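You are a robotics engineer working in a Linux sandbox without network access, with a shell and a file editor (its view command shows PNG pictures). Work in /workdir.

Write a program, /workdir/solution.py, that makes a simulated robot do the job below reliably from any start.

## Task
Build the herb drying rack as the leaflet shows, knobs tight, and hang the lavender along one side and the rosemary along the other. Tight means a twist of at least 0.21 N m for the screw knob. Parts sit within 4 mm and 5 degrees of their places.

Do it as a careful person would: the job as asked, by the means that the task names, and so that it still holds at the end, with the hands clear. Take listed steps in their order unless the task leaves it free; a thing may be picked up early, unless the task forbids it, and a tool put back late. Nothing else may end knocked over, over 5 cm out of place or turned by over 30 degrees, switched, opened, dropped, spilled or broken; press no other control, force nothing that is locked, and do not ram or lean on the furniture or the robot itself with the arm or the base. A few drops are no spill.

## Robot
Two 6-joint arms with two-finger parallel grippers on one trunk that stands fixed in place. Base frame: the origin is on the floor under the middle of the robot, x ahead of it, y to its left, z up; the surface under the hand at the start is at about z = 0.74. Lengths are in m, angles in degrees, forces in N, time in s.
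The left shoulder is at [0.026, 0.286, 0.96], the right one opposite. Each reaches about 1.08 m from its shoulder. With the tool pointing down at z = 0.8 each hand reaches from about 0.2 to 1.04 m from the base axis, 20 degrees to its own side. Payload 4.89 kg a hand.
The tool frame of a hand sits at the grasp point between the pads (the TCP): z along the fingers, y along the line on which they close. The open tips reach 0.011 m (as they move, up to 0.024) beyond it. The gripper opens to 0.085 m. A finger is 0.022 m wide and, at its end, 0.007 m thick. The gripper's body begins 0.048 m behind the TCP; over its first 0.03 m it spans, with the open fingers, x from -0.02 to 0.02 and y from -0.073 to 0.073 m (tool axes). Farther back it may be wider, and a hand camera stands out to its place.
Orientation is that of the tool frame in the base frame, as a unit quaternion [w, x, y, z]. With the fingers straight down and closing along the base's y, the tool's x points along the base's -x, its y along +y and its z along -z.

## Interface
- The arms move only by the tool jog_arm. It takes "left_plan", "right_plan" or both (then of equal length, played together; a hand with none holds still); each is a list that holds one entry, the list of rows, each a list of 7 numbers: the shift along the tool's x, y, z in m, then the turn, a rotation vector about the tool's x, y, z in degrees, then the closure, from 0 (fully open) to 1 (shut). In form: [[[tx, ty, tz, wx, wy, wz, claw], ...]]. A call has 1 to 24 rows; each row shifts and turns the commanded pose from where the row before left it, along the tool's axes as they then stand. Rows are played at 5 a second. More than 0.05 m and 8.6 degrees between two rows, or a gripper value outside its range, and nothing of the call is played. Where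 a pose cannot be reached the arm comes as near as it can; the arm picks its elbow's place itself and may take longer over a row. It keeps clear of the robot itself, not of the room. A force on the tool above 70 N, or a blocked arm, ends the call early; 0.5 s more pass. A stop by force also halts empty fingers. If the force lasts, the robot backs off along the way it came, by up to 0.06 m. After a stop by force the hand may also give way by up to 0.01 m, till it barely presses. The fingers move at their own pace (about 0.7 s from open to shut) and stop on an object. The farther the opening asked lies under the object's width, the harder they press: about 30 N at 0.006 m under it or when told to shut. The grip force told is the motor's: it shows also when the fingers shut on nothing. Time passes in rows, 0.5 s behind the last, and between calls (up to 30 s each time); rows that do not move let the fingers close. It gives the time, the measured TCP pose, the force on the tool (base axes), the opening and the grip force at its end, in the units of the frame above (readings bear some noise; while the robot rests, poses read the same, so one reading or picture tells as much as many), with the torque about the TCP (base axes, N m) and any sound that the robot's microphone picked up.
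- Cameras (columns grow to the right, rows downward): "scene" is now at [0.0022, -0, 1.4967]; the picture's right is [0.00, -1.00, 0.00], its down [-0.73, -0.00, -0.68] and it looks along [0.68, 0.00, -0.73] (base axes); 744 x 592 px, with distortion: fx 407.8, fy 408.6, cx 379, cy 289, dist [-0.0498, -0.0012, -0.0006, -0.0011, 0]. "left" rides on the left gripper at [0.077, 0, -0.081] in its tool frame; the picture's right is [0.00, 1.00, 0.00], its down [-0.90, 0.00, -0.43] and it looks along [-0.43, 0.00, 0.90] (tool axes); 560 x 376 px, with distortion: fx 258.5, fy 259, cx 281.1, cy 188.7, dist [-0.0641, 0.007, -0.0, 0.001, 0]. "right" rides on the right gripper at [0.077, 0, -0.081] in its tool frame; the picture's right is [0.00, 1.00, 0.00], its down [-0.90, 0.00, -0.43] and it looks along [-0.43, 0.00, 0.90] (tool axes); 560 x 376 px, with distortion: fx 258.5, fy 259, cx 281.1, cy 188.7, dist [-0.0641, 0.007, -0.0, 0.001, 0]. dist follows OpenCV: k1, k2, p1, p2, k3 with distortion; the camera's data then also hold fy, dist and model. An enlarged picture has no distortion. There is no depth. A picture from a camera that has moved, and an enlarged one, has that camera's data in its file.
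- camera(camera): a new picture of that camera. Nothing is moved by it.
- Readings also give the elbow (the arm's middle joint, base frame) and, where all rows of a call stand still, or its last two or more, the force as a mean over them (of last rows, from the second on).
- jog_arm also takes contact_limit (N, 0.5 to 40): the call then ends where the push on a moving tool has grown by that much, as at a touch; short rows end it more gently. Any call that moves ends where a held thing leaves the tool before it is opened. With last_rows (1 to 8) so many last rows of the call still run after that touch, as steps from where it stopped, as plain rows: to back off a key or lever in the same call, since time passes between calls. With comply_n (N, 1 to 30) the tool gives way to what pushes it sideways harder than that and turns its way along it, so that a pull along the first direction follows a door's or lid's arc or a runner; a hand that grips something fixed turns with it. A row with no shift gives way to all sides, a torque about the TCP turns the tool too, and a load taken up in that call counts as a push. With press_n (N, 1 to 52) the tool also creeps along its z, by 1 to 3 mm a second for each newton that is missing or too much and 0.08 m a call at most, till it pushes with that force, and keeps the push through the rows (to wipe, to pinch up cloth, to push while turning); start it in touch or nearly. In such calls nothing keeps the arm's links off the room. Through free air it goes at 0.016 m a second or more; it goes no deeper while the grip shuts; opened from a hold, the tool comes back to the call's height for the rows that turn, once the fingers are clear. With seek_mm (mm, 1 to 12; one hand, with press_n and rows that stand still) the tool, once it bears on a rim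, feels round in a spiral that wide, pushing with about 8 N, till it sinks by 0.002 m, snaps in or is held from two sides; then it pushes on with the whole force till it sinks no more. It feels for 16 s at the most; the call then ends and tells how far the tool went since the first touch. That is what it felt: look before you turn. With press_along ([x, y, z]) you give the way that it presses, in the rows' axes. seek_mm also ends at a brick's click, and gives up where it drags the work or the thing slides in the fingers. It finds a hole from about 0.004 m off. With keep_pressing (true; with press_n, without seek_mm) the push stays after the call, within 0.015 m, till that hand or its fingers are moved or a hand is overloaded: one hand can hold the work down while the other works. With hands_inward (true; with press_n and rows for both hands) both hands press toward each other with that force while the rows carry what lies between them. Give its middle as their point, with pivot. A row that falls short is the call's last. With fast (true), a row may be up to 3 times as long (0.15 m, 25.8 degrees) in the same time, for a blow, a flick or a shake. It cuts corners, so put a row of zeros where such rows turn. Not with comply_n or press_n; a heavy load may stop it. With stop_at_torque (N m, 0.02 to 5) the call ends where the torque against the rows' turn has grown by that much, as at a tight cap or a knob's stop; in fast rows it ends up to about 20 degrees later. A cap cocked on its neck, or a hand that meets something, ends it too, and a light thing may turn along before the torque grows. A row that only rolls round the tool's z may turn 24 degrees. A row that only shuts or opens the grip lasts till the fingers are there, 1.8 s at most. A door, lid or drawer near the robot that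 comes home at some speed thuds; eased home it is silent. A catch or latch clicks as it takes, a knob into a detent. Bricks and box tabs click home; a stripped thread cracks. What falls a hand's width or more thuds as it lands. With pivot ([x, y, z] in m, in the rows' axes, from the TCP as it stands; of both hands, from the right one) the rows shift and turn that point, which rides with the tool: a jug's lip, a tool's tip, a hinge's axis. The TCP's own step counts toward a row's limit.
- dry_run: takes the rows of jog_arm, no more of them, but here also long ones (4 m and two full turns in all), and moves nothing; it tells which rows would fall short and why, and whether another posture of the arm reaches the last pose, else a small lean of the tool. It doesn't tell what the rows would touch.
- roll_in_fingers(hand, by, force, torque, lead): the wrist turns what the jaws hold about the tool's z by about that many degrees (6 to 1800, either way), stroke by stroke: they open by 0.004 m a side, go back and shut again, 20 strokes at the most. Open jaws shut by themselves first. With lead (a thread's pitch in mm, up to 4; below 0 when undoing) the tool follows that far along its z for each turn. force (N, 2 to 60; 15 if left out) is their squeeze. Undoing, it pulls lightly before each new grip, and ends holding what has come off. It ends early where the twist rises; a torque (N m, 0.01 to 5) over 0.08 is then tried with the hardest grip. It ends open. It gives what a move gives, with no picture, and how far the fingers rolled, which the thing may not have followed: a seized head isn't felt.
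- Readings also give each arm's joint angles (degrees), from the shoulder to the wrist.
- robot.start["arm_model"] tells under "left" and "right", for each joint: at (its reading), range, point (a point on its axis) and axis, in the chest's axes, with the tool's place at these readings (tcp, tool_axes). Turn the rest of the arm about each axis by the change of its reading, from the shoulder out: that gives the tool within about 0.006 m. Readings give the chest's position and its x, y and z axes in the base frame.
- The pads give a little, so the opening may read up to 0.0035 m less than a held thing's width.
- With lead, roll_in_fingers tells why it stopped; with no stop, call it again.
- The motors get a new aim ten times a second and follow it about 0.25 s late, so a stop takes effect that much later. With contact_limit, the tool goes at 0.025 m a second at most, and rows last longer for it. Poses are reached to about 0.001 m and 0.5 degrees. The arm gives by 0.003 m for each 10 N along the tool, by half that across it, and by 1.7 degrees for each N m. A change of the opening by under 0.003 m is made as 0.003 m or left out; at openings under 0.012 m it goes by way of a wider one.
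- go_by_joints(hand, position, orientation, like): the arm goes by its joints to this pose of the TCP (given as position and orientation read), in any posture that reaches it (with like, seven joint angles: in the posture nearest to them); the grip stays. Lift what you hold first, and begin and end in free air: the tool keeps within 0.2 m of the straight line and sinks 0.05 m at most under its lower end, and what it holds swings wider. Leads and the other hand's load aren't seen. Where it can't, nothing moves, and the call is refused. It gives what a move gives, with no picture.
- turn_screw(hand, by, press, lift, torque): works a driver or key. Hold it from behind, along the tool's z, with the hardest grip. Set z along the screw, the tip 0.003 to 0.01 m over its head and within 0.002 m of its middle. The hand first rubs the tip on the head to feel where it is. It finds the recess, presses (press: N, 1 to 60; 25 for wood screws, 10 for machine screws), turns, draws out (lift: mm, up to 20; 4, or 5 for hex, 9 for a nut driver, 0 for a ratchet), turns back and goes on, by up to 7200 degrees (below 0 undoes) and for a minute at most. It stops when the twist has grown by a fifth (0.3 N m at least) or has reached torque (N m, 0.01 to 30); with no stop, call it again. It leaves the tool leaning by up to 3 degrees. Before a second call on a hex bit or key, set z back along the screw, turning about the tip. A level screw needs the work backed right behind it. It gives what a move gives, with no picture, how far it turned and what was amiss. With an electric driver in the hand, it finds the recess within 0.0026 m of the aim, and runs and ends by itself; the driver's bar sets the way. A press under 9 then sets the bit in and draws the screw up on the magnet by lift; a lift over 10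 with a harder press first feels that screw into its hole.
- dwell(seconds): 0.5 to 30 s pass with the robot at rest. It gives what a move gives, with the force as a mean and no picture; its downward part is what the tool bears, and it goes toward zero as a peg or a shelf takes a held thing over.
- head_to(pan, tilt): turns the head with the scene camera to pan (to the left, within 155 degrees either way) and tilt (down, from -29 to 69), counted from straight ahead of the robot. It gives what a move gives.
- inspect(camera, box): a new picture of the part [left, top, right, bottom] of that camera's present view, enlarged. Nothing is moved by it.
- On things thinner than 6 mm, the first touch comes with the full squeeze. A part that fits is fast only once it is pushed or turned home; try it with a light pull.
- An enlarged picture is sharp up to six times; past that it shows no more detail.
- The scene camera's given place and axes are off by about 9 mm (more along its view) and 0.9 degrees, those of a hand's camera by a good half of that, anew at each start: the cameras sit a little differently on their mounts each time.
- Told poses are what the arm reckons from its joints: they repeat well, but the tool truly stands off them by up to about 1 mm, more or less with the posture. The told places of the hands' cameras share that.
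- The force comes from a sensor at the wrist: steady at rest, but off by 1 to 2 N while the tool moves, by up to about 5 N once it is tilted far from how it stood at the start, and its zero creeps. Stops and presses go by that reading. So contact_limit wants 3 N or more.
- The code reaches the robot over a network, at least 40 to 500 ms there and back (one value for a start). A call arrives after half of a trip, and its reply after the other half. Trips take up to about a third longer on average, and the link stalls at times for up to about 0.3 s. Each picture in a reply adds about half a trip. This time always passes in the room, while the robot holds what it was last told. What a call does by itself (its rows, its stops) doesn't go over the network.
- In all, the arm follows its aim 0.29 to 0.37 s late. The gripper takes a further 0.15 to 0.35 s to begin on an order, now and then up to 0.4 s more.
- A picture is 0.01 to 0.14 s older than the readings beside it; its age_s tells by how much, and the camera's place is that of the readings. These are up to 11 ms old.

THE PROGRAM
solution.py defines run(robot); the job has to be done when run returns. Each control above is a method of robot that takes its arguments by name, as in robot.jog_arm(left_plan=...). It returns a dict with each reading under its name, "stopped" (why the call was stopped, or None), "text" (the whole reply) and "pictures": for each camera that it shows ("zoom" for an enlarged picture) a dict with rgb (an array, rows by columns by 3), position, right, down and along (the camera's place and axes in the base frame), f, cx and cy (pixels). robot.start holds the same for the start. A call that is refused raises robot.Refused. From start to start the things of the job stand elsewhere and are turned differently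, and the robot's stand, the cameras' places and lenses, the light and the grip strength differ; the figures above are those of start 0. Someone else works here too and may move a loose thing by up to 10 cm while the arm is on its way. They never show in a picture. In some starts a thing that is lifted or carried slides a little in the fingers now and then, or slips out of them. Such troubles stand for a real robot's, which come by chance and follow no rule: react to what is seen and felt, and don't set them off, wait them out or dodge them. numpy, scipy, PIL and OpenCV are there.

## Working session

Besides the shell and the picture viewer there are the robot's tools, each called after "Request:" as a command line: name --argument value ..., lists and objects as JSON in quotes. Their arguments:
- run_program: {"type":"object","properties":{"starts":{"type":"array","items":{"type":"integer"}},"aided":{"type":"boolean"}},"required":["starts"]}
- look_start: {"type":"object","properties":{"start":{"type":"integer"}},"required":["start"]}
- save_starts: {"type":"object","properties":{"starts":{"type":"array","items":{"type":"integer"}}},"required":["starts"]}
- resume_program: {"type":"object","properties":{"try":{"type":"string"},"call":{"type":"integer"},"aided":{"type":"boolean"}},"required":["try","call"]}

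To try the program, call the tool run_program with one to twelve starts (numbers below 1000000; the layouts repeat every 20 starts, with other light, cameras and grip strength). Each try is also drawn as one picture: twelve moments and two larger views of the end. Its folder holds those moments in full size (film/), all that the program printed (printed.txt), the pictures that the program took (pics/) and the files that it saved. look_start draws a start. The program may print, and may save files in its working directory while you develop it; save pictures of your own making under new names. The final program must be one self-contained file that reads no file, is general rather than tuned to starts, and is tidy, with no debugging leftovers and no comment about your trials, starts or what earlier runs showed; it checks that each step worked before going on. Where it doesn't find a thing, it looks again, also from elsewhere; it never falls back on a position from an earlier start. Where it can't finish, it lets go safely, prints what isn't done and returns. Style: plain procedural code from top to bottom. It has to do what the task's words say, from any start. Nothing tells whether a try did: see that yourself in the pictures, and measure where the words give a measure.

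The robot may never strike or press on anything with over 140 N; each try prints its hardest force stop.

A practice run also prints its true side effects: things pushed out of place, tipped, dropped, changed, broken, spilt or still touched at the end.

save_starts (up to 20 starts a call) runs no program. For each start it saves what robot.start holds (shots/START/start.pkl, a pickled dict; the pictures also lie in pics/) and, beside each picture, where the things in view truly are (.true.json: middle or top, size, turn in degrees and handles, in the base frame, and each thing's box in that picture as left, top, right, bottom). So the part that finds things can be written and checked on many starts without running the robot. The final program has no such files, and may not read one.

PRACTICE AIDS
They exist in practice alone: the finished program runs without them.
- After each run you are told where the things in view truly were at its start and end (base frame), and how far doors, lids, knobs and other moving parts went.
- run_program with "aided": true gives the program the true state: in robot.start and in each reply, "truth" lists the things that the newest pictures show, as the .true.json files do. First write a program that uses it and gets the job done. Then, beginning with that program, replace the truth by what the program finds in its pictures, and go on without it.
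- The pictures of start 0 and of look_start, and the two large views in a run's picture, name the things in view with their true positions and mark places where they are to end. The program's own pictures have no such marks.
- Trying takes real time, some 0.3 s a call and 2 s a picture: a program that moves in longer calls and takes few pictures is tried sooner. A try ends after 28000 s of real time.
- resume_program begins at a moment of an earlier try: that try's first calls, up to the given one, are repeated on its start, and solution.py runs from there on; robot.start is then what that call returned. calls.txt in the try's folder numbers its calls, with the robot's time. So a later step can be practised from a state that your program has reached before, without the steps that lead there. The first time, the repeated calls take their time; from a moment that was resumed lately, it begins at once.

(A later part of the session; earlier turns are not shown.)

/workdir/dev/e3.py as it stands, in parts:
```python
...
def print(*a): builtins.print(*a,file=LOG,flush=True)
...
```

Request:
run_program --starts '[256,257,258,259,260,261,262,263,267,270]'

```text
start 256: the program ran to its end; ended at 1074 s after 370 calls; force stops 0; side effects: none; picture: runs/071_start256/film.png
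truly, at the start (base frame, m): herb rack base middle [0.711, 0.127, 0.755], turned -88.0 degrees; rack post middle [0.799, 0.448, 0.848], turned -90.0 degrees; bud dish middle [0.562, 0.408, 0.753], turned -90.0 degrees; rack post middle [0.799, 0.373, 0.848], turned -90.0 degrees; bud dish middle [0.652, 0.409, 0.753], turned -90.0 degrees; slotted rail middle [0.673, 0.521, 0.75], turned 0.0 degrees; lavender bunch middle [0.567, -0.106, 0.756], turned -89.0 degrees; lavender bunch middle [0.569, -0.162, 0.756], turned -89.0 degrees; lavender bunch middle [0.571, -0.218, 0.756], turned -89.0 degrees; lavender bunch middle [0.573, -0.274, 0.756], turned -89.0 degrees; rosemary bunch middle [0.737, -0.1, 0.756], turned -89.0 degrees; rosemary bunch middle [0.739, -0.156, 0.756], turned -89.0 degrees; rosemary bunch middle [0.741, -0.212, 0.756], turned -89.0 degrees; rosemary bunch middle [0.743, -0.268, 0.756], turned -89.0 degrees; screw knob middle [0.731, 0.448, 0.754], turned 90.0 degrees; screw knob middle [0.731, 0.373, 0.754], turned 90.0 degrees
truly, at the end (base frame, m): herb rack base middle [0.711, 0.127, 0.755], turned -88.0 degrees; rack post middle [0.714, 0.001, 0.851], turned -90.0 degrees; bud dish middle [0.712, 0.072, 0.774], turned -89.0 degrees; rack post middle [0.707, 0.253, 0.851], turned -90.0 degrees; bud dish middle [0.709, 0.182, 0.774], turned -89.0 degrees; slotted rail middle [0.711, 0.128, 0.938], turned -89.0 degrees; lavender bunch middle [0.731, 0.046, 0.89], turned 24.0 degrees; lavender bunch middle [0.728, 0.141, 0.89], turned 24.0 degrees; lavender bunch middle [0.73, 0.094, 0.89], turned 25.0 degrees; lavender bunch middle [0.726, 0.189, 0.89], turned 24.0 degrees; rosemary bunch middle [0.696, 0.115, 0.89], turned 24.0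 degrees; rosemary bunch middle [0.692, 0.21, 0.89], turned 26.0 degrees; rosemary bunch middle [0.693, 0.162, 0.89], turned 25.0 degrees; rosemary bunch middle [0.697, 0.066, 0.89], turned 25.0 degrees; screw knob middle [0.707, 0.253, 0.954], turned 61.0 degrees; screw knob middle [0.714, 0.001, 0.954], turned 65.0 degrees
Trying again: the dish is no longer where it was seen.
The rack is built and the herbs are hung.

start 257: the program ran to its end; ended at 1084 s after 371 calls; force stops 0; side effects: none; picture: runs/071_start257/film.png
truly, at the start (base frame, m): herb rack base middle [0.678, -0.024, 0.755], turned -73.0 degrees; rack post middle [0.792, 0.297, 0.848], turned -87.0 degrees; bud dish middle [0.557, 0.247, 0.753], turned -87.0 degrees; rack post middle [0.796, 0.222, 0.848], turned -87.0 degrees; bud dish middle [0.647, 0.251, 0.753], turned -87.0 degrees; slotted rail middle [0.664, 0.364, 0.75], turned 3.0 degrees; lavender bunch middle [0.582, -0.256, 0.756], turned -91.0 degrees; lavender bunch middle [0.582, -0.312, 0.756], turned -91.0 degrees; lavender bunch middle [0.582, -0.368, 0.756], turned -91.0 degrees; lavender bunch middle [0.582, -0.424, 0.756], turned -91.0 degrees; rosemary bunch middle [0.752, -0.256, 0.756], turned -91.0 degrees; rosemary bunch middle [0.752, -0.312, 0.756], turned -91.0 degrees; rosemary bunch middle [0.752, -0.368, 0.756], turned -91.0 degrees; rosemary bunch middle [0.752, -0.424, 0.756], turned -91.0 degrees; screw knob middle [0.73, 0.266, 0.754], turned -3.0 degrees; screw knob middle [0.718, 0.19, 0.754], turned -50.0 degrees
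truly, at the end (base frame, m): herb rack base middle [0.629, -0.023, 0.755], turned -73.0 degrees; rack post middle [0.592, 0.097, 0.852], turned -74.0 degrees; bud dish middle [0.646, -0.076, 0.774], turned -73.0 degrees; rack post middle [0.667, -0.143, 0.852], turned -74.0 degrees; bud dish middle [0.614, 0.029, 0.774], turned -73.0 degrees; slotted rail middle [0.63, -0.023, 0.938], turned -72.0 degrees; lavender bunch middle [0.669, -0.098, 0.89], turned 41.0 degrees; lavender bunch middle [0.641, -0.006, 0.89], turned 41.0 degrees; lavender bunch middle [0.656, -0.051, 0.89], turned 40.0 degrees; lavender bunch middle [0.626, 0.039, 0.89], turned 41.0 degrees; rosemary bunch middle [0.59, 0.051, 0.89], turned 41.0 degrees; rosemary bunch middle [0.604, 0.005, 0.89], turned 41.0 degrees; rosemary bunch middle [0.619, -0.041, 0.89], turned 40.0 degrees; rosemary bunch middle [0.633, -0.087, 0.89], turned 41.0 degrees; screw knob middle [0.592, 0.097, 0.954], turned -34.0 degrees; screw knob middle [0.667, -0.143, 0.954], turned 13.0 degrees
Trying again: the dish is no longer where it was seen.
The rack is built and the herbs are hung.

start 258: the program ran to its end; ended at 1001 s after 393 calls; force stops 0; side effects: none; picture: runs/071_start258/film.png
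truly, at the start (base frame, m): herb rack base middle [0.837, 0.138, 0.755], turned -77.0 degrees; rack post middle [0.893, 0.447, 0.848], turned -90.0 degrees; bud dish middle [0.656, 0.408, 0.753], turned -90.0 degrees; rack post middle [0.893, 0.372, 0.848], turned -90.0 degrees; bud dish middle [0.746, 0.408, 0.753], turned -90.0 degrees; slotted rail middle [0.768, 0.52, 0.75], turned 0.0 degrees; lavender bunch middle [0.671, -0.098, 0.756], turned -88.0 degrees; lavender bunch middle [0.674, -0.154, 0.756], turned -88.0 degrees; lavender bunch middle [0.677, -0.21, 0.756], turned -88.0 degrees; lavender bunch middle [0.68, -0.266, 0.756], turned -88.0 degrees; rosemary bunch middle [0.841, -0.089, 0.756], turned -88.0 degrees; rosemary bunch middle [0.844, -0.145, 0.756], turned -88.0 degrees; rosemary bunch middle [0.847, -0.201, 0.756], turned -88.0 degrees; rosemary bunch middle [0.85, -0.257, 0.756], turned -88.0 degrees; screw knob middle [0.805, 0.422, 0.754], turned 17.0 degrees; screw knob middle [0.85, 0.368, 0.754], turned 154.0 degrees
truly, at the end (base frame, m): herb rack base middle [0.748, 0.139, 0.755], turned -77.0 degrees; rack post middle [0.776, 0.016, 0.851], turned -78.0 degrees; bud dish middle [0.76, 0.086, 0.774], turned -77.0 degrees; rack post middle [0.72, 0.261, 0.851], turned -78.0 degrees; bud dish middle [0.736, 0.192, 0.774], turned -77.0 degrees; slotted rail middle [0.749, 0.14, 0.938], turned -77.0 degrees; lavender bunch middle [0.783, 0.064, 0.89], turned 36.0 degrees; lavender bunch middle [0.772, 0.11, 0.89], turned 35.0 degrees; lavender bunch middle [0.761, 0.155, 0.89], turned 36.0 degrees; lavender bunch middle [0.751, 0.204, 0.89], turned 35.0 degrees; rosemary bunch middle [0.715, 0.217, 0.89], turned 36.0 degrees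; rosemary bunch middle [0.726, 0.169, 0.89], turned 35.0 degrees; rosemary bunch middle [0.736, 0.124, 0.89], turned 35.0 degrees; rosemary bunch middle [0.747, 0.077, 0.89], turned 35.0 degrees; screw knob middle [0.72, 0.261, 0.954], turned -14.0 degrees; screw knob middle [0.776, 0.016, 0.954], turned 128.0 degrees
Trying again: the left hand did not get to its goal: stopped in row 2 (left hand): the held thing left the tool; the commanded pose is now the measured one.
The rack is built and the herbs are hung.

start 259: the program ran to its end; ended at 1040 s after 369 calls; force stops 0; side effects: none; picture: runs/071_start259/film.png
truly, at the start (base frame, m): herb rack base middle [0.615, 0.18, 0.755], turned -82.0 degrees; rack post middle [0.692, 0.493, 0.848], turned -91.0 degrees; bud dish middle [0.454, 0.459, 0.753], turned -91.0 degrees; rack post middle [0.69, 0.419, 0.848], turned -91.0 degrees; bud dish middle [0.544, 0.457, 0.753], turned -91.0 degrees; slotted rail middle [0.568, 0.569, 0.75], turned -1.0 degrees; lavender bunch middle [0.479, -0.059, 0.756], turned -92.0 degrees; lavender bunch middle [0.478, -0.115, 0.756], turned -92.0 degrees; lavender bunch middle [0.477, -0.171, 0.756], turned -92.0 degrees; lavender bunch middle [0.475, -0.227, 0.756], turned -92.0 degrees; rosemary bunch middle [0.649, -0.063, 0.756], turned -92.0 degrees; rosemary bunch middle [0.648, -0.119, 0.756], turned -92.0 degrees; rosemary bunch middle [0.647, -0.175, 0.756], turned -92.0 degrees; rosemary bunch middle [0.645, -0.231, 0.756], turned -92.0 degrees; screw knob middle [0.625, 0.505, 0.754], turned 86.0 degrees; screw knob middle [0.633, 0.39, 0.754], turned 22.0 degrees
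truly, at the end (base frame, m): herb rack base middle [0.615, 0.18, 0.755], turned -82.0 degrees; rack post middle [0.598, 0.305, 0.851], turned -83.0 degrees; bud dish middle [0.623, 0.126, 0.774], turned -82.0 degrees; rack post middle [0.633, 0.056, 0.851], turned -84.0 degrees; bud dish middle [0.608, 0.234, 0.774], turned -83.0 degrees; slotted rail middle [0.616, 0.181, 0.938], turned -82.0 degrees; lavender bunch middle [0.636, 0.149, 0.89], turned 32.0 degrees; lavender bunch middle [0.644, 0.102, 0.89], turned 31.0 degrees; lavender bunch middle [0.624, 0.245, 0.89], turned 31.0 degrees; lavender bunch middle [0.63, 0.196, 0.89], turned 30.0 degrees; rosemary bunch middle [0.589, 0.261, 0.89], turned 31.0 degrees; rosemary bunch middle [0.602, 0.166, 0.89], turned 31.0 degrees; rosemary bunch middle [0.595, 0.213, 0.89], turned 30.0 degrees; rosemary bunch middle [0.608, 0.118, 0.89], turned 30.0 degrees; screw knob middle [0.598, 0.305, 0.954], turned 62.0 degrees; screw knob middle [0.633, 0.056, 0.954], turned 86.0 degrees
The rack is built and the herbs are hung.

start 260: the program ran to its end; ended at 939 s after 392 calls; force stops 0; side effects: none; picture: runs/071_start260/film.png
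truly, at the start (base frame, m): herb rack base middle [0.688, -0.029, 0.755], turned -94.0 degrees; rack post middle [0.791, 0.318, 0.848], turned -89.0 degrees; bud dish middle [0.555, 0.274, 0.753], turned -89.0 degrees; rack post middle [0.792, 0.243, 0.848], turned -89.0 degrees; bud dish middle [0.645, 0.276, 0.753], turned -89.0 degrees; slotted rail middle [0.664, 0.388, 0.75], turned 1.0 degrees; lavender bunch middle [0.58, -0.252, 0.756], turned -94.0 degrees; lavender bunch middle [0.577, -0.307, 0.756], turned -94.0 degrees; lavender bunch middle [0.574, -0.363, 0.756], turned -94.0 degrees; lavender bunch middle [0.571, -0.419, 0.756], turned -94.0 degrees; rosemary bunch middle [0.75, -0.261, 0.756], turned -94.0 degrees; rosemary bunch middle [0.747, -0.317, 0.756], turned -94.0 degrees; rosemary bunch middle [0.744, -0.373, 0.756], turned -94.0 degrees; rosemary bunch middle [0.74, -0.429, 0.756], turned -94.0 degrees; screw knob middle [0.748, 0.326, 0.754], turned 60.0 degrees; screw knob middle [0.709, 0.254, 0.754], turned -90.0 degrees
truly, at the end (base frame, m): herb rack base middle [0.668, -0.008, 0.755], turned -94.0 degrees; rack post middle [0.677, 0.117, 0.851], turned -95.0 degrees; bud dish middle [0.665, -0.063, 0.774], turned -94.0 degrees; rack post middle [0.659, -0.134, 0.851], turned -95.0 degrees; bud dish middle [0.672, 0.046, 0.774], turned -94.0 degrees; slotted rail middle [0.669, -0.009, 0.938], turned -94.0 degrees; lavender bunch middle [0.679, -0.093, 0.89], turned 19.0 degrees; lavender bunch middle [0.685, 0.004, 0.89], turned 19.0 degrees; lavender bunch middle [0.682, -0.045, 0.89], turned 18.0 degrees; lavender bunch middle [0.69, 0.051, 0.89], turned 18.0 degrees; rosemary bunch middle [0.656, 0.026, 0.89], turned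 19.0 degrees; rosemary bunch middle [0.658, 0.074, 0.89], turned 18.0 degrees; rosemary bunch middle [0.652, -0.021, 0.89], turned 20.0 degrees; rosemary bunch middle [0.649, -0.069, 0.89], turned 19.0 degrees; screw knob middle [0.659, -0.134, 0.954], turned 29.0 degrees; screw knob middle [0.677, 0.117, 0.954], turned -123.0 degrees
Trying again: the dish is no longer where it was seen.
The rack is built and the herbs are hung.

start 261: the program ran to its end; ended at 1045 s after 392 calls; force stops 0; side effects: none; picture: runs/071_start261/film.png
truly, at the start (base frame, m): herb rack base middle [0.618, 0.085, 0.755], turned -160.0 degrees; rack post middle [0.744, 0.424, 0.848], turned -89.0 degrees; bud dish middle [0.508, 0.382, 0.753], turned -89.0 degrees; rack post middle [0.745, 0.349, 0.848], turned -89.0 degrees; bud dish middle [0.598, 0.383, 0.753], turned -89.0 degrees; slotted rail middle [0.618, 0.495, 0.75], turned 1.0 degrees; lavender bunch middle [0.532, -0.151, 0.756], turned -94.0 degrees; lavender bunch middle [0.529, -0.207, 0.756], turned -94.0 degrees; lavender bunch middle [0.526, -0.263, 0.756], turned -94.0 degrees; lavender bunch middle [0.524, -0.319, 0.756], turned -94.0 degrees; rosemary bunch middle [0.701, -0.159, 0.756], turned -94.0 degrees; rosemary bunch middle [0.699, -0.215, 0.756], turned -94.0 degrees; rosemary bunch middle [0.696, -0.271, 0.756], turned -94.0 degrees; rosemary bunch middle [0.693, -0.327, 0.756], turned -94.0 degrees; screw knob middle [0.684, 0.43, 0.754], turned 37.0 degrees; screw knob middle [0.693, 0.36, 0.754], turned 26.0 degrees
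truly, at the end (base frame, m): herb rack base middle [0.618, 0.085, 0.755], turned -160.0 degrees; rack post middle [0.5, 0.041, 0.851], turned -71.0 degrees; bud dish middle [0.67, 0.104, 0.774], turned 20.0 degrees; rack post middle [0.736, 0.129, 0.851], turned -71.0 degrees; bud dish middle [0.567, 0.065, 0.774], turned 20.0 degrees; slotted rail middle [0.618, 0.086, 0.938], turned 20.0 degrees; lavender bunch middle [0.547, 0.042, 0.89], turned -46.0 degrees; lavender bunch middle [0.592, 0.058, 0.89], turned -47.0 degrees; lavender bunch middle [0.681, 0.092, 0.89], turned -47.0 degrees; lavender bunch middle [0.636, 0.076, 0.89], turned -47.0 degrees; rosemary bunch middle [0.69, 0.129, 0.89], turned -46.0 degrees; rosemary bunch middle [0.644, 0.112, 0.89], turned -46.0 degrees; rosemary bunch middle [0.6, 0.096, 0.89], turned -46.0 degrees; rosemary bunch middle [0.554, 0.078, 0.89], turned -45.0 degrees; screw knob middle [0.5, 0.041, 0.954], turned 16.0 degrees; screw knob middle [0.736, 0.129, 0.954], turned -2.0 degrees
The rack is built and the herbs are hung.

start 262: the program ran to its end; ended at 1046 s after 366 calls; force stops 0; side effects: none; picture: runs/071_start262/film.png
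truly, at the start (base frame, m): herb rack base middle [0.588, 0.047, 0.755], turned -106.0 degrees; rack post middle [0.691, 0.357, 0.848], turned -91.0 degrees; bud dish middle [0.454, 0.323, 0.753], turned -91.0 degrees; rack post middle [0.69, 0.282, 0.848], turned -91.0 degrees; bud dish middle [0.544, 0.321, 0.753], turned -91.0 degrees; slotted rail middle [0.568, 0.432, 0.75], turned -1.0 degrees; lavender bunch middle [0.487, -0.199, 0.756], turned -93.0 degrees; lavender bunch middle [0.485, -0.255, 0.756], turned -93.0 degrees; lavender bunch middle [0.484, -0.311, 0.756], turned -93.0 degrees; lavender bunch middle [0.482, -0.367, 0.756], turned -93.0 degrees; rosemary bunch middle [0.657, -0.205, 0.756], turned -93.0 degrees; rosemary bunch middle [0.655, -0.261, 0.756], turned -93.0 degrees; rosemary bunch middle [0.654, -0.317, 0.756], turned -93.0 degrees; rosemary bunch middle [0.652, -0.373, 0.756], turned -93.0 degrees; screw knob middle [0.633, 0.371, 0.754], turned -87.0 degrees; screw knob middle [0.615, 0.292, 0.754], turned -144.0 degrees
truly, at the end (base frame, m): herb rack base middle [0.588, 0.047, 0.755], turned -106.0 degrees; rack post middle [0.552, -0.073, 0.851], turned -108.0 degrees; bud dish middle [0.572, -0.005, 0.774], turned -107.0 degrees; rack post middle [0.623, 0.168, 0.851], turned -107.0 degrees; bud dish middle [0.603, 0.1, 0.774], turned -107.0 degrees; slotted rail middle [0.588, 0.048, 0.938], turned -106.0 degrees; lavender bunch middle [0.581, -0.036, 0.89], turned 6.0 degrees; lavender bunch middle [0.609, 0.057, 0.89], turned 6.0 degrees; lavender bunch middle [0.621, 0.102, 0.89], turned 6.0 degrees; lavender bunch middle [0.595, 0.011, 0.89], turned 5.0 degrees; rosemary bunch middle [0.582, 0.085, 0.89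], turned 7.0 degrees; rosemary bunch middle [0.595, 0.132, 0.89], turned 6.0 degrees; rosemary bunch middle [0.555, -0.006, 0.89], turned 6.0 degrees; rosemary bunch middle [0.569, 0.039, 0.89], turned 6.0 degrees; screw knob middle [0.552, -0.073, 0.954], turned -108.0 degrees; screw knob middle [0.623, 0.168, 0.954], turned -172.0 degrees
The rack is built and the herbs are hung.

start 263: the program ran to its end; ended at 1063 s after 431 calls; force stops 0; side effects: none; picture: runs/071_start263/film.png
truly, at the start (base frame, m): herb rack base middle [0.628, 0.193, 0.755], turned -88.0 degrees; rack post middle [0.743, 0.497, 0.848], turned -90.0 degrees; bud dish middle [0.506, 0.458, 0.753], turned -90.0 degrees; rack post middle [0.743, 0.422, 0.848], turned -90.0 degrees; bud dish middle [0.596, 0.458, 0.753], turned -90.0 degrees; slotted rail middle [0.618, 0.57, 0.75], turned 0.0 degrees; lavender bunch middle [0.531, -0.046, 0.756], turned -93.0 degrees; lavender bunch middle [0.529, -0.102, 0.756], turned -93.0 degrees; lavender bunch middle [0.528, -0.158, 0.756], turned -93.0 degrees; lavender bunch middle [0.526, -0.213, 0.756], turned -93.0 degrees; rosemary bunch middle [0.701, -0.051, 0.756], turned -93.0 degrees; rosemary bunch middle [0.699, -0.107, 0.756], turned -93.0 degrees; rosemary bunch middle [0.698, -0.163, 0.756], turned -93.0 degrees; rosemary bunch middle [0.696, -0.219, 0.756], turned -93.0 degrees; screw knob middle [0.689, 0.504, 0.754], turned 72.0 degrees; screw knob middle [0.675, 0.422, 0.754], turned 90.0 degrees
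truly, at the end (base frame, m): herb rack base middle [0.628, 0.193, 0.755], turned -88.0 degrees; rack post middle [0.624, 0.319, 0.851], turned -90.0 degrees; bud dish middle [0.629, 0.138, 0.774], turned -88.0 degrees; rack post middle [0.631, 0.067, 0.851], turned -90.0 degrees; bud dish middle [0.627, 0.248, 0.774], turned -88.0 degrees; slotted rail middle [0.628, 0.194, 0.938], turned -88.0 degrees; lavender bunch middle [0.648, 0.112, 0.89], turned 25.0 degrees; lavender bunch middle [0.645, 0.159, 0.89], turned 25.0 degrees; lavender bunch middle [0.644, 0.207, 0.89], turned 25.0 degrees; lavender bunch middle [0.642, 0.257, 0.89], turned 26.0 degrees; rosemary bunch middle [0.613, 0.131, 0.89], turned 24.0 degrees; rosemary bunch middle [0.61, 0.276, 0.89], turned 24.0 degrees; rosemary bunch middle [0.612, 0.18, 0.89], turned 24.0 degrees; rosemary bunch middle [0.61, 0.228, 0.89], turned 25.0 degrees; screw knob middle [0.631, 0.067, 0.954], turned 42.0 degrees; screw knob middle [0.624, 0.319, 0.954], turned 62.0 degrees
The rack is built and the herbs are hung.

start 267: the program ran to its end; ended at 930 s after 367 calls; force stops 0; side effects: none; picture: runs/071_start267/film.png
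truly, at the start (base frame, m): herb rack base middle [0.673, 0.081, 0.755], turned -86.0 degrees; rack post middle [0.747, 0.379, 0.848], turned -90.0 degrees; bud dish middle [0.51, 0.341, 0.753], turned -90.0 degrees; rack post middle [0.747, 0.304, 0.848], turned -90.0 degrees; bud dish middle [0.596, 0.353, 0.753], turned 82.0 degrees; slotted rail middle [0.622, 0.453, 0.75], turned 0.0 degrees; lavender bunch middle [0.522, -0.15, 0.756], turned -90.0 degrees; lavender bunch middle [0.523, -0.206, 0.756], turned -90.0 degrees; lavender bunch middle [0.523, -0.262, 0.756], turned -90.0 degrees; lavender bunch middle [0.524, -0.318, 0.756], turned -90.0 degrees; rosemary bunch middle [0.692, -0.148, 0.756], turned -90.0 degrees; rosemary bunch middle [0.693, -0.204, 0.756], turned -90.0 degrees; rosemary bunch middle [0.693, -0.26, 0.756], turned -90.0 degrees; rosemary bunch middle [0.694, -0.316, 0.756], turned -90.0 degrees; screw knob middle [0.694, 0.348, 0.754], turned -144.0 degrees; screw knob middle [0.694, 0.285, 0.754], turned 159.0 degrees
truly, at the end (base frame, m): herb rack base middle [0.673, 0.081, 0.755], turned -86.0 degrees; rack post middle [0.682, -0.045, 0.852], turned -87.0 degrees; bud dish middle [0.676, 0.026, 0.774], turned -86.0 degrees; rack post middle [0.664, 0.206, 0.851], turned -88.0 degrees; bud dish middle [0.669, 0.136, 0.774], turned 94.0 degrees; slotted rail middle [0.674, 0.08, 0.938], turned -86.0 degrees; lavender bunch middle [0.697, -0.001, 0.891], turned 27.0 degrees; lavender bunch middle [0.693, 0.046, 0.89], turned 26.0 degrees; lavender bunch middle [0.69, 0.096, 0.89], turned 27.0 degrees; lavender bunch middle [0.686, 0.143, 0.89], turned 27.0 degrees; rosemary bunch middle [0.652, 0.161, 0.89], turned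 25.0 degrees; rosemary bunch middle [0.66, 0.067, 0.89], turned 27.0 degrees; rosemary bunch middle [0.656, 0.114, 0.89], turned 27.0 degrees; rosemary bunch middle [0.663, 0.018, 0.89], turned 27.0 degrees; screw knob middle [0.664, 0.206, 0.954], turned 179.0 degrees; screw knob middle [0.682, -0.044, 0.954], turned -120.0 degrees
The rack is built and the herbs are hung.

start 270: the program ran to its end; ended at 1160 s after 383 calls; force stops 0; side effects: none; picture: runs/071_start270/film.png
truly, at the start (base frame, m): herb rack base middle [0.823, 0.14, 0.755], turned -95.0 degrees; rack post middle [0.899, 0.44, 0.848], turned -90.0 degrees; bud dish middle [0.662, 0.401, 0.753], turned -90.0 degrees; rack post middle [0.899, 0.365, 0.848], turned -90.0 degrees; bud dish middle [0.752, 0.401, 0.753], turned -90.0 degrees; slotted rail middle [0.774, 0.513, 0.75], turned 0.0 degrees; lavender bunch middle [0.682, -0.106, 0.756], turned -91.0 degrees; lavender bunch middle [0.682, -0.162, 0.756], turned -91.0 degrees; lavender bunch middle [0.682, -0.218, 0.756], turned -91.0 degrees; lavender bunch middle [0.682, -0.274, 0.756], turned -91.0 degrees; rosemary bunch middle [0.852, -0.106, 0.756], turned -91.0 degrees; rosemary bunch middle [0.852, -0.162, 0.756], turned -91.0 degrees; rosemary bunch middle [0.852, -0.218, 0.756], turned -91.0 degrees; rosemary bunch middle [0.852, -0.274, 0.756], turned -91.0 degrees; screw knob middle [0.821, 0.408, 0.754], turned -99.0 degrees; screw knob middle [0.831, 0.365, 0.754], turned 90.0 degrees
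truly, at the end (base frame, m): herb rack base middle [0.764, 0.14, 0.755], turned -95.0 degrees; rack post middle [0.753, 0.015, 0.851], turned -96.0 degrees; bud dish middle [0.76, 0.085, 0.774], turned -95.0 degrees; rack post middle [0.775, 0.266, 0.851], turned -96.0 degrees; bud dish middle [0.769, 0.195, 0.774], turned -95.0 degrees; slotted rail middle [0.765, 0.139, 0.938], turned -95.0 degrees; lavender bunch middle [0.775, 0.057, 0.89], turned 18.0 degrees; lavender bunch middle [0.787, 0.199, 0.89], turned 18.0 degrees; lavender bunch middle [0.781, 0.151, 0.89], turned 19.0 degrees; lavender bunch middle [0.778, 0.103, 0.89], turned 19.0 degrees; rosemary bunch middle [0.756, 0.223, 0.89], turned 17.0 degrees; rosemary bunch middle [0.747, 0.127, 0.89], turned 18.0 degrees; rosemary bunch middle [0.751, 0.176, 0.89], turned 19.0 degrees; rosemary bunch middle [0.744, 0.079, 0.89], turned 18.0 degrees; screw knob middle [0.775, 0.266, 0.954], turned -134.0 degrees; screw knob middle [0.753, 0.015, 0.954], turned 66.0 degrees
Trying again: the left hand did not get to its goal: stopped in row 7 (left hand): the held thing left the tool; the commanded pose is now the measured one.
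The rack is built and the herbs are hung.
```

```bash
cd /workdir && cmp solution.py dev/solution_071.py && echo same; wc -l solution.py; ls runs | grep '^071'; for s in 256 257 258 260 270; do echo "== $s"; cat runs/071_start$s/printed.txt | head -40; ls runs/071_start$s; done
```

```text
same
1846 solution.py
071_start256
071_start257
071_start258
071_start259
071_start260
071_start261
071_start262
071_start263
071_start267
071_start270
== 256
Trying again: the dish is no longer where it was seen.
The rack is built and the herbs are hung.
calls.txt
film
film.png
pics
printed.txt
solution.py
== 257
Trying again: the dish is no longer where it was seen.
The rack is built and the herbs are hung.
calls.txt
film
film.png
pics
printed.txt
solution.py
== 258
Trying again: the left hand did not get to its goal: stopped in row 2 (left hand): the held thing left the tool; the commanded pose is now the measured one.
The rack is built and the herbs are hung.
calls.txt
film
film.png
pics
printed.txt
solution.py
== 260
Trying again: the dish is no longer where it was seen.
The rack is built and the herbs are hung.
calls.txt
film
film.png
pics
printed.txt
solution.py
== 270
Trying again: the left hand did not get to its goal: stopped in row 7 (left hand): the held thing left the tool; the commanded pose is now the measured one.
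The rack is built and the herbs are hung.
calls.txt
film
film.png
pics
printed.txt
solution.py
```

View /workdir/runs/071_start258/film.png

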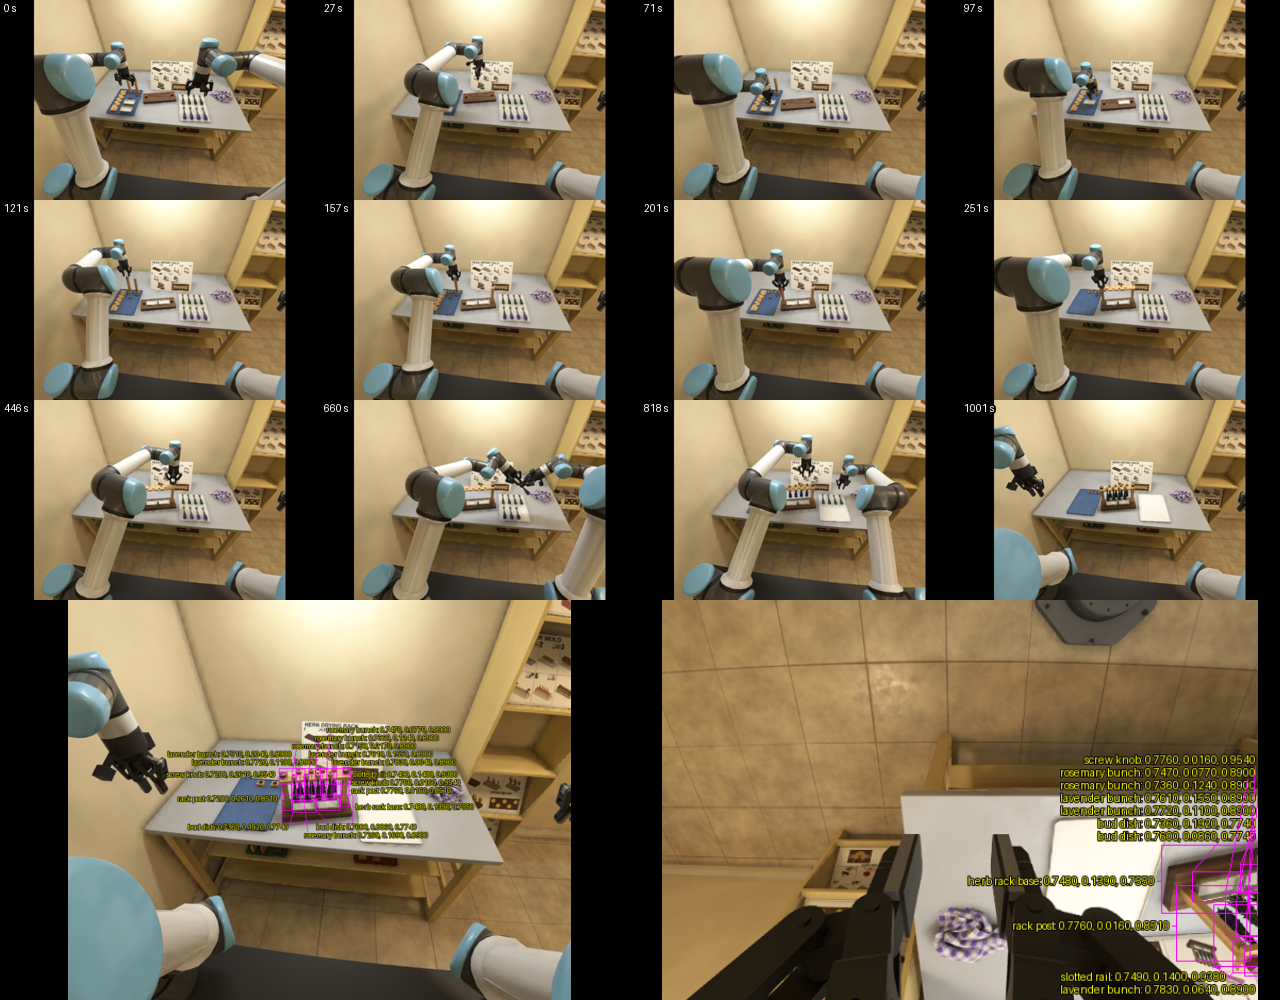

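View /workdir/runs/071_start270/film.png

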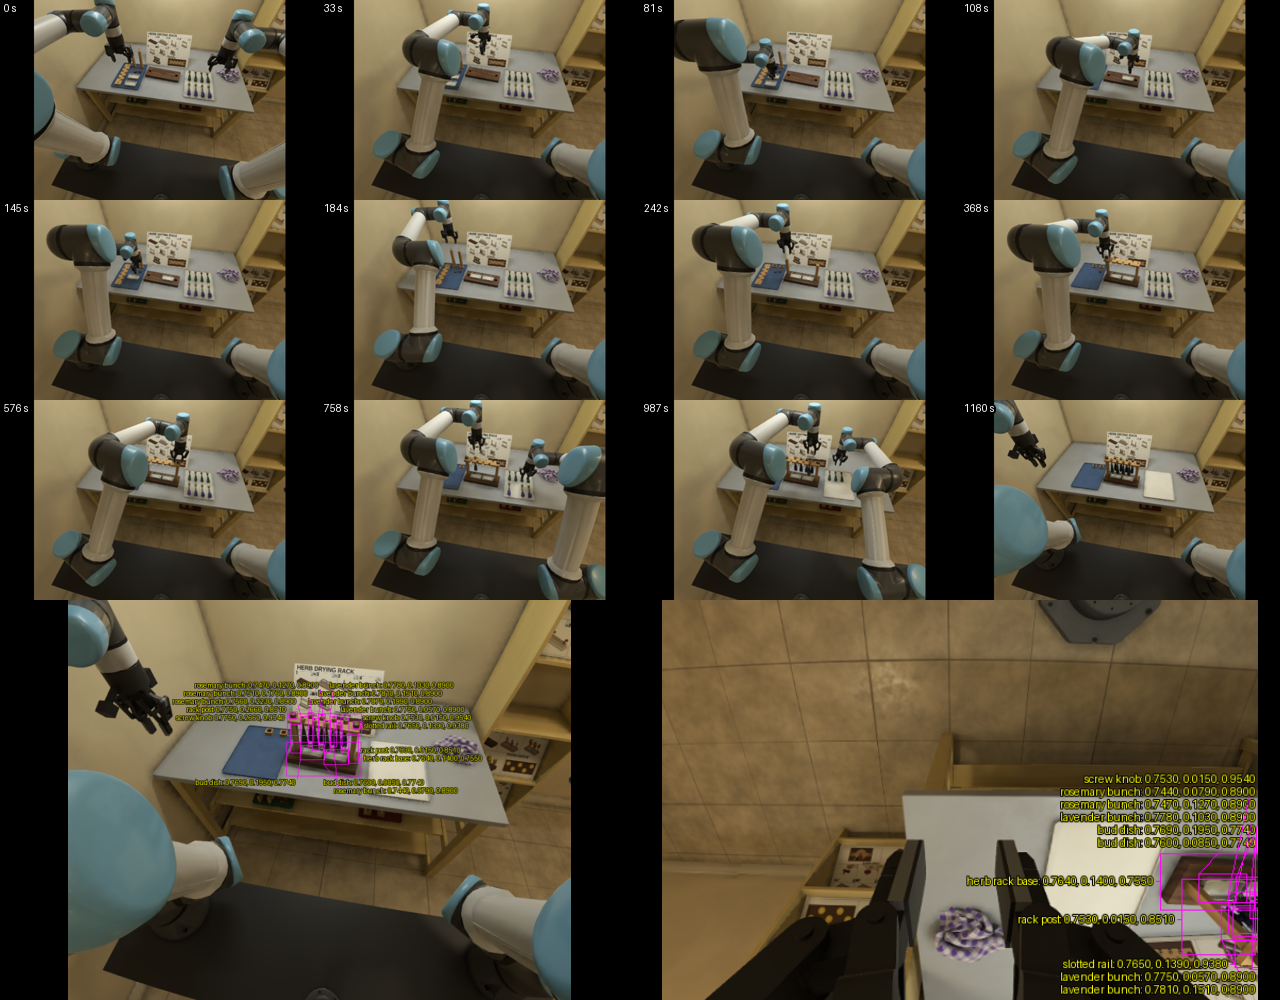

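```bash
cd /workdir && for s in 258 270; do echo "== $s"; head -3 runs/071_start$s/calls.txt | cut -c1-250; grep -n -i "left the tool" runs/071_start$s/calls.txt | cut -c1-300; done; cat /tmp/m.py
```

```text
== 258
1 3.2 s jog_arm
2 3.3 s inspect
3 8.0 s inspect
== 270
1 3.8 s jog_arm
2 4.4 s inspect
3 9.7 s inspect
import sys,cv2,numpy as np,json
d=sys.argv[1];cols=int(sys.argv[2]);ims=[]
for n in sys.argv[3:]:
    im=cv2.resize(cv2.imread(f'{d}/pics/{int(n):03d}_zoom.png'),(560,376));cv2.putText(im,n,(3,14),0,.5,(0,255,255),1);ims.append(im)
    print(n,json.load(open(f'{d}/pics/{int(n):03d}_zoom.json')))
while len(ims)%cols: ims.append(0*ims[0])
cv2.imwrite('/tmp/a.png',np.vstack([np.hstack(ims[i:i+cols]) for i in range(0,len(ims),cols)]))
```

```bash
cd /workdir && for s in 258 270; do echo "== $s"; sed -n 1,140p runs/071_start$s/calls.txt | cut -c1-110; done
```

```text
== 258
1 3.2 s jog_arm
2 3.3 s inspect
3 8.0 s inspect
4 9.3 s inspect
5 14.4 s jog_arm
6 14.4 s inspect
7 21.8 s jog_arm
8 21.9 s inspect
9 27.3 s jog_arm
10 27.4 s inspect
11 50.2 s jog_arm
12 52.3 s jog_arm
13 53.5 s jog_arm
14 54.8 s jog_arm
15 59.2 s jog_arm
16 60.8 s jog_arm
17 65.5 s jog_arm
18 65.6 s inspect
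19 71.2 s jog_arm
20 71.4 s inspect
21 74.0 s jog_arm
22 74.1 s inspect
23 76.4 s jog_arm
24 78.6 s jog_arm
25 83.2 s jog_arm
26 83.3 s inspect
27 85.6 s jog_arm
28 86.8 s jog_arm
29 88.0 s jog_arm
30 89.6 s jog_arm
31 91.0 s jog_arm
32 92.8 s jog_arm
33 92.8 s inspect
34 96.7 s jog_arm
35 96.7 s inspect
36 98.6 s jog_arm
37 98.7 s inspect
38 100.8 s jog_arm
39 102.9 s jog_arm
40 106.8 s jog_arm
41 107.0 s inspect
42 109.2 s jog_arm
43 110.5 s jog_arm
44 112.0 s jog_arm
45 113.3 s jog_arm
46 115.1 s jog_arm
47 115.2 s inspect
48 119.5 s jog_arm
49 119.5 s inspect
50 121.2 s jog_arm
51 121.2 s inspect
52 124.1 s jog_arm
53 125.7 s jog_arm
54 126.9 s jog_arm
55 131.9 s jog_arm
56 131.9 s inspect
57 134.4 s jog_arm
58 135.6 s jog_arm
59 136.9 s jog_arm
60 138.1 s jog_arm
61 138.2 s inspect
62 140.5 s jog_arm
63 141.6 s jog_arm
64 142.8 s jog_arm
65 144.0 s jog_arm
66 146.3 s jog_arm
67 147.7 s jog_arm
68 149.3 s jog_arm
69 149.3 s inspect
70 152.6 s jog_arm
71 152.7 s inspect
72 154.3 s jog_arm
73 154.4 s inspect
74 157.5 s jog_arm
75 159.1 s jog_arm
76 160.2 s jog_arm
77 161.6 s jog_arm
78 164.2 s jog_arm
79 164.3 s inspect
80 167.5 s jog_arm
81 167.6 s inspect
82 179.5 s jog_arm
83 179.6 s inspect
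84 181.2 s jog_arm
85 181.3 s inspect
86 184.1 s jog_arm
87 186.1 s jog_arm
88 187.3 s jog_arm
89 190.0 s jog_arm
90 190.1 s inspect
91 192.4 s jog_arm
92 193.6 s jog_arm
93 195.0 s jog_arm
94 196.1 s jog_arm
95 196.2 s inspect
96 198.7 s jog_arm
97 199.9 s jog_arm
98 201.0 s jog_arm
99 203.3 s jog_arm
100 204.9 s jog_arm
101 206.5 s jog_arm
102 206.6 s inspect
103 209.7 s jog_arm
104 209.7 s inspect
105 213.0 s jog_arm
106 213.0 s inspect
107 215.5 s jog_arm
108 217.6 s jog_arm
109 222.3 s jog_arm
110 222.4 s inspect
111 224.9 s jog_arm
112 226.1 s jog_arm
113 228.5 s jog_arm
114 229.9 s jog_arm
115 233.8 s jog_arm
116 233.9 s inspect
117 237.6 s jog_arm
118 237.7 s inspect
119 239.4 s jog_arm
120 239.5 s inspect
121 241.6 s jog_arm
122 243.0 s jog_arm
123 246.3 s jog_arm
124 246.4 s inspect
125 248.3 s jog_arm
126 249.5 s jog_arm
127 251.2 s jog_arm
128 319.0 s roll_in_fingers
129 384.5 s roll_in_fingers
130 422.3 s roll_in_fingers
131 426.6 s jog_arm
132 428.4 s jog_arm
133 428.5 s inspect
134 430.6 s jog_arm
135 430.7 s inspect
136 434.0 s jog_arm
137 434.0 s inspect
138 435.8 s jog_arm
139 435.8 s inspect
140 438.1 s jog_arm
== 270
1 3.8 s jog_arm
2 4.4 s inspect
3 9.7 s inspect
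4 11.5 s inspect
5 17.2 s jog_arm
6 17.7 s inspect
7 26.5 s jog_arm
8 27.0 s inspect
9 33.3 s jog_arm
10 34.6 s jog_arm
11 35.1 s inspect
12 57.8 s jog_arm
13 60.0 s jog_arm
14 61.7 s jog_arm
15 63.6 s jog_arm
16 67.2 s jog_arm
17 69.2 s jog_arm
18 74.3 s jog_arm
19 74.9 s inspect
20 81.3 s jog_arm
21 81.9 s inspect
22 84.4 s jog_arm
23 85.0 s inspect
24 87.9 s jog_arm
25 90.4 s jog_arm
26 95.3 s jog_arm
27 95.9 s inspect
28 98.8 s jog_arm
29 100.3 s jog_arm
30 101.9 s jog_arm
31 103.8 s jog_arm
32 105.7 s jog_arm
33 107.9 s jog_arm
34 108.4 s inspect
35 112.9 s jog_arm
36 113.3 s inspect
37 115.8 s jog_arm
38 116.3 s inspect
39 119.1 s jog_arm
40 122.1 s jog_arm
41 124.3 s jog_arm
42 126.5 s jog_arm
43 129.6 s jog_arm
44 130.1 s inspect
45 135.4 s jog_arm
46 135.9 s inspect
47 145.3 s jog_arm
48 145.8 s inspect
49 149.4 s jog_arm
50 151.7 s jog_arm
51 153.3 s jog_arm
52 155.7 s jog_arm
53 156.2 s inspect
54 159.1 s jog_arm
55 161.5 s jog_arm
56 166.0 s jog_arm
57 166.4 s inspect
58 169.2 s jog_arm
59 170.7 s jog_arm
60 172.4 s jog_arm
61 174.2 s jog_arm
62 176.0 s jog_arm
63 178.0 s jog_arm
64 178.5 s inspect
65 183.8 s jog_arm
66 184.3 s inspect
67 186.5 s jog_arm
68 187.0 s inspect
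69 190.2 s jog_arm
70 192.0 s jog_arm
71 193.6 s jog_arm
72 199.1 s jog_arm
73 199.6 s inspect
74 202.7 s jog_arm
75 204.2 s jog_arm
76 205.8 s jog_arm
77 208.5 s jog_arm
78 210.3 s jog_arm
79 212.3 s jog_arm
80 212.7 s inspect
81 216.6 s jog_arm
82 217.0 s inspect
83 219.4 s jog_arm
84 220.0 s inspect
85 223.6 s jog_arm
86 225.6 s jog_arm
87 227.2 s jog_arm
88 230.2 s jog_arm
89 230.6 s inspect
90 233.8 s jog_arm
91 235.3 s jog_arm
92 238.0 s jog_arm
93 239.8 s jog_arm
94 241.8 s jog_arm
95 242.4 s inspect
96 246.0 s jog_arm
97 246.5 s inspect
98 250.2 s jog_arm
99 250.7 s inspect
100 253.7 s jog_arm
101 256.1 s jog_arm
102 261.7 s jog_arm
103 262.2 s inspect
104 265.2 s jog_arm
105 266.8 s jog_arm
106 268.4 s jog_arm
107 271.2 s jog_arm
108 272.9 s jog_arm
109 277.3 s jog_arm
110 277.8 s inspect
111 282.0 s jog_arm
112 282.5 s inspect
113 284.9 s jog_arm
114 285.4 s inspect
115 288.4 s jog_arm
116 290.3 s jog_arm
117 294.0 s jog_arm
118 294.5 s inspect
119 297.1 s jog_arm
120 298.6 s jog_arm
121 300.7 s jog_arm
122 367.9 s roll_in_fingers
123 435.4 s roll_in_fingers
124 472.6 s roll_in_fingers
125 477.4 s jog_arm
126 479.7 s jog_arm
127 480.2 s inspect
128 483.0 s jog_arm
129 483.4 s inspect
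130 487.1 s jog_arm
131 487.6 s inspect
132 490.0 s jog_arm
133 490.5 s inspect
134 493.1 s jog_arm
135 495.1 s jog_arm
136 499.6 s jog_arm
137 500.1 s inspect
138 502.6 s jog_arm
139 504.3 s jog_arm
140 505.9 s jog_arm
```

```bash
cd /workdir && python3 - <<'E'
import cv2,numpy as np,glob,os
def sheet(d,ns,out,cols=5):
    ims=[]
    for n in ns:
        f=glob.glob(f'{d}/pics/{n:03d}_*.png')
        f=[x for x in f if 'zoom' in x] or f
        if not f: continue
        im=cv2.resize(cv2.imread(f[0]),(380,256));cv2.putText(im,os.path.basename(f[0]),(3,14),0,.5,(0,255,255),1);ims.append(im)
    while len(ims)%cols: ims.append(0*ims[0])
    cv2.imwrite(out,np.vstack([np.hstack(ims[i:i+cols]) for i in range(0,len(ims),cols)]))
for s in (258,270,256,257,260):
    d=f'runs/071_start{s}'
    print(s,[os.path.basename(x) for x in sorted(glob.glob(d+'/pics/*zoom.png'))][:34])
def zs(d): return [int(os.path.basename(x)[:3]) for x in sorted(glob.glob(d+'/pics/*zoom.png'))]
d='runs/071_start258';sheet(d,zs(d)[19:31],'/tmp/s258.png',4)
d='runs/071_start270';sheet(d,zs(d)[10:22],'/tmp/s270.png',4)
E
```

```text
258 ['002_zoom.png', '003_zoom.png', '005_zoom.png', '008_zoom.png', '011_zoom.png', '014_zoom.png', '025_zoom.png', '028_zoom.png', '030_zoom.png', '036_zoom.png', '044_zoom.png', '047_zoom.png', '049_zoom.png', '054_zoom.png', '062_zoom.png', '064_zoom.png', '067_zoom.png', '073_zoom.png', '078_zoom.png', '088_zoom.png', '090_zoom.png', '092_zoom.png', '099_zoom.png', '102_zoom.png', '105_zoom.png', '107_zoom.png', '113_zoom.png', '118_zoom.png', '126_zoom.png', '128_zoom.png', '131_zoom.png', '135_zoom.png', '142_zoom.png', '145_zoom.png']
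270 ['002_zoom.png', '003_zoom.png', '005_zoom.png', '008_zoom.png', '011_zoom.png', '015_zoom.png', '027_zoom.png', '030_zoom.png', '032_zoom.png', '038_zoom.png', '047_zoom.png', '049_zoom.png', '052_zoom.png', '060_zoom.png', '062_zoom.png', '065_zoom.png', '071_zoom.png', '076_zoom.png', '084_zoom.png', '087_zoom.png', '089_zoom.png', '095_zoom.png', '103_zoom.png', '106_zoom.png', '108_zoom.png', '114_zoom.png', '120_zoom.png', '123_zoom.png', '125_zoom.png', '130_zoom.png', '138_zoom.png', '140_zoom.png', '142_zoom.png', '147_zoom.png']
256 ['002_zoom.png', '003_zoom.png', '005_zoom.png', '008_zoom.png', '011_zoom.png', '014_zoom.png', '017_zoom.png', '019_zoom.png', '022_zoom.png', '024_zoom.png', '027_zoom.png', '036_zoom.png', '044_zoom.png', '047_zoom.png', '049_zoom.png', '055_zoom.png', '062_zoom.png', '065_zoom.png', '067_zoom.png', '074_zoom.png', '081_zoom.png', '083_zoom.png', '086_zoom.png', '092_zoom.png', '102_zoom.png', '105_zoom.png', '107_zoom.png', '112_zoom.png', '120_zoom.png', '123_zoom.png', '125_zoom.png', '129_zoom.png', '142_zoom.png', '144_zoom.png']
257 ['002_zoom.png', '003_zoom.png', '005_zoom.png', '008_zoom.png', '011_zoom.png', '014_zoom.png', '026_zoom.png', '029_zoom.png', '031_zoom.png', '037_zoom.png', '046_zoom.png', '048_zoom.png', '051_zoom.png', '053_zoom.png', '056_zoom.png', '058_zoom.png', '063_zoom.png', '072_zoom.png', '074_zoom.png', '077_zoom.png', '083_zoom.png', '090_zoom.png', '092_zoom.png', '095_zoom.png', '101_zoom.png', '108_zoom.png', '110_zoom.png', '112_zoom.png', '117_zoom.png', '125_zoom.png', '128_zoom.png', '130_zoom.png', '134_zoom.png', '147_zoom.png']
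260 ['002_zoom.png', '003_zoom.png', '005_zoom.png', '008_zoom.png', '010_zoom.png', '013_zoom.png', '017_zoom.png', '028_zoom.png', '031_zoom.png', '033_zoom.png', '038_zoom.png', '046_zoom.png', '048_zoom.png', '051_zoom.png', '053_zoom.png', '056_zoom.png', '058_zoom.png', '063_zoom.png', '070_zoom.png', '073_zoom.png', '075_zoom.png', '081_zoom.png', '092_zoom.png', '094_zoom.png', '096_zoom.png', '102_zoom.png', '110_zoom.png', '119_zoom.png', '122_zoom.png', '124_zoom.png', '129_zoom.png', '139_zoom.png', '141_zoom.png', '143_zoom.png']
```

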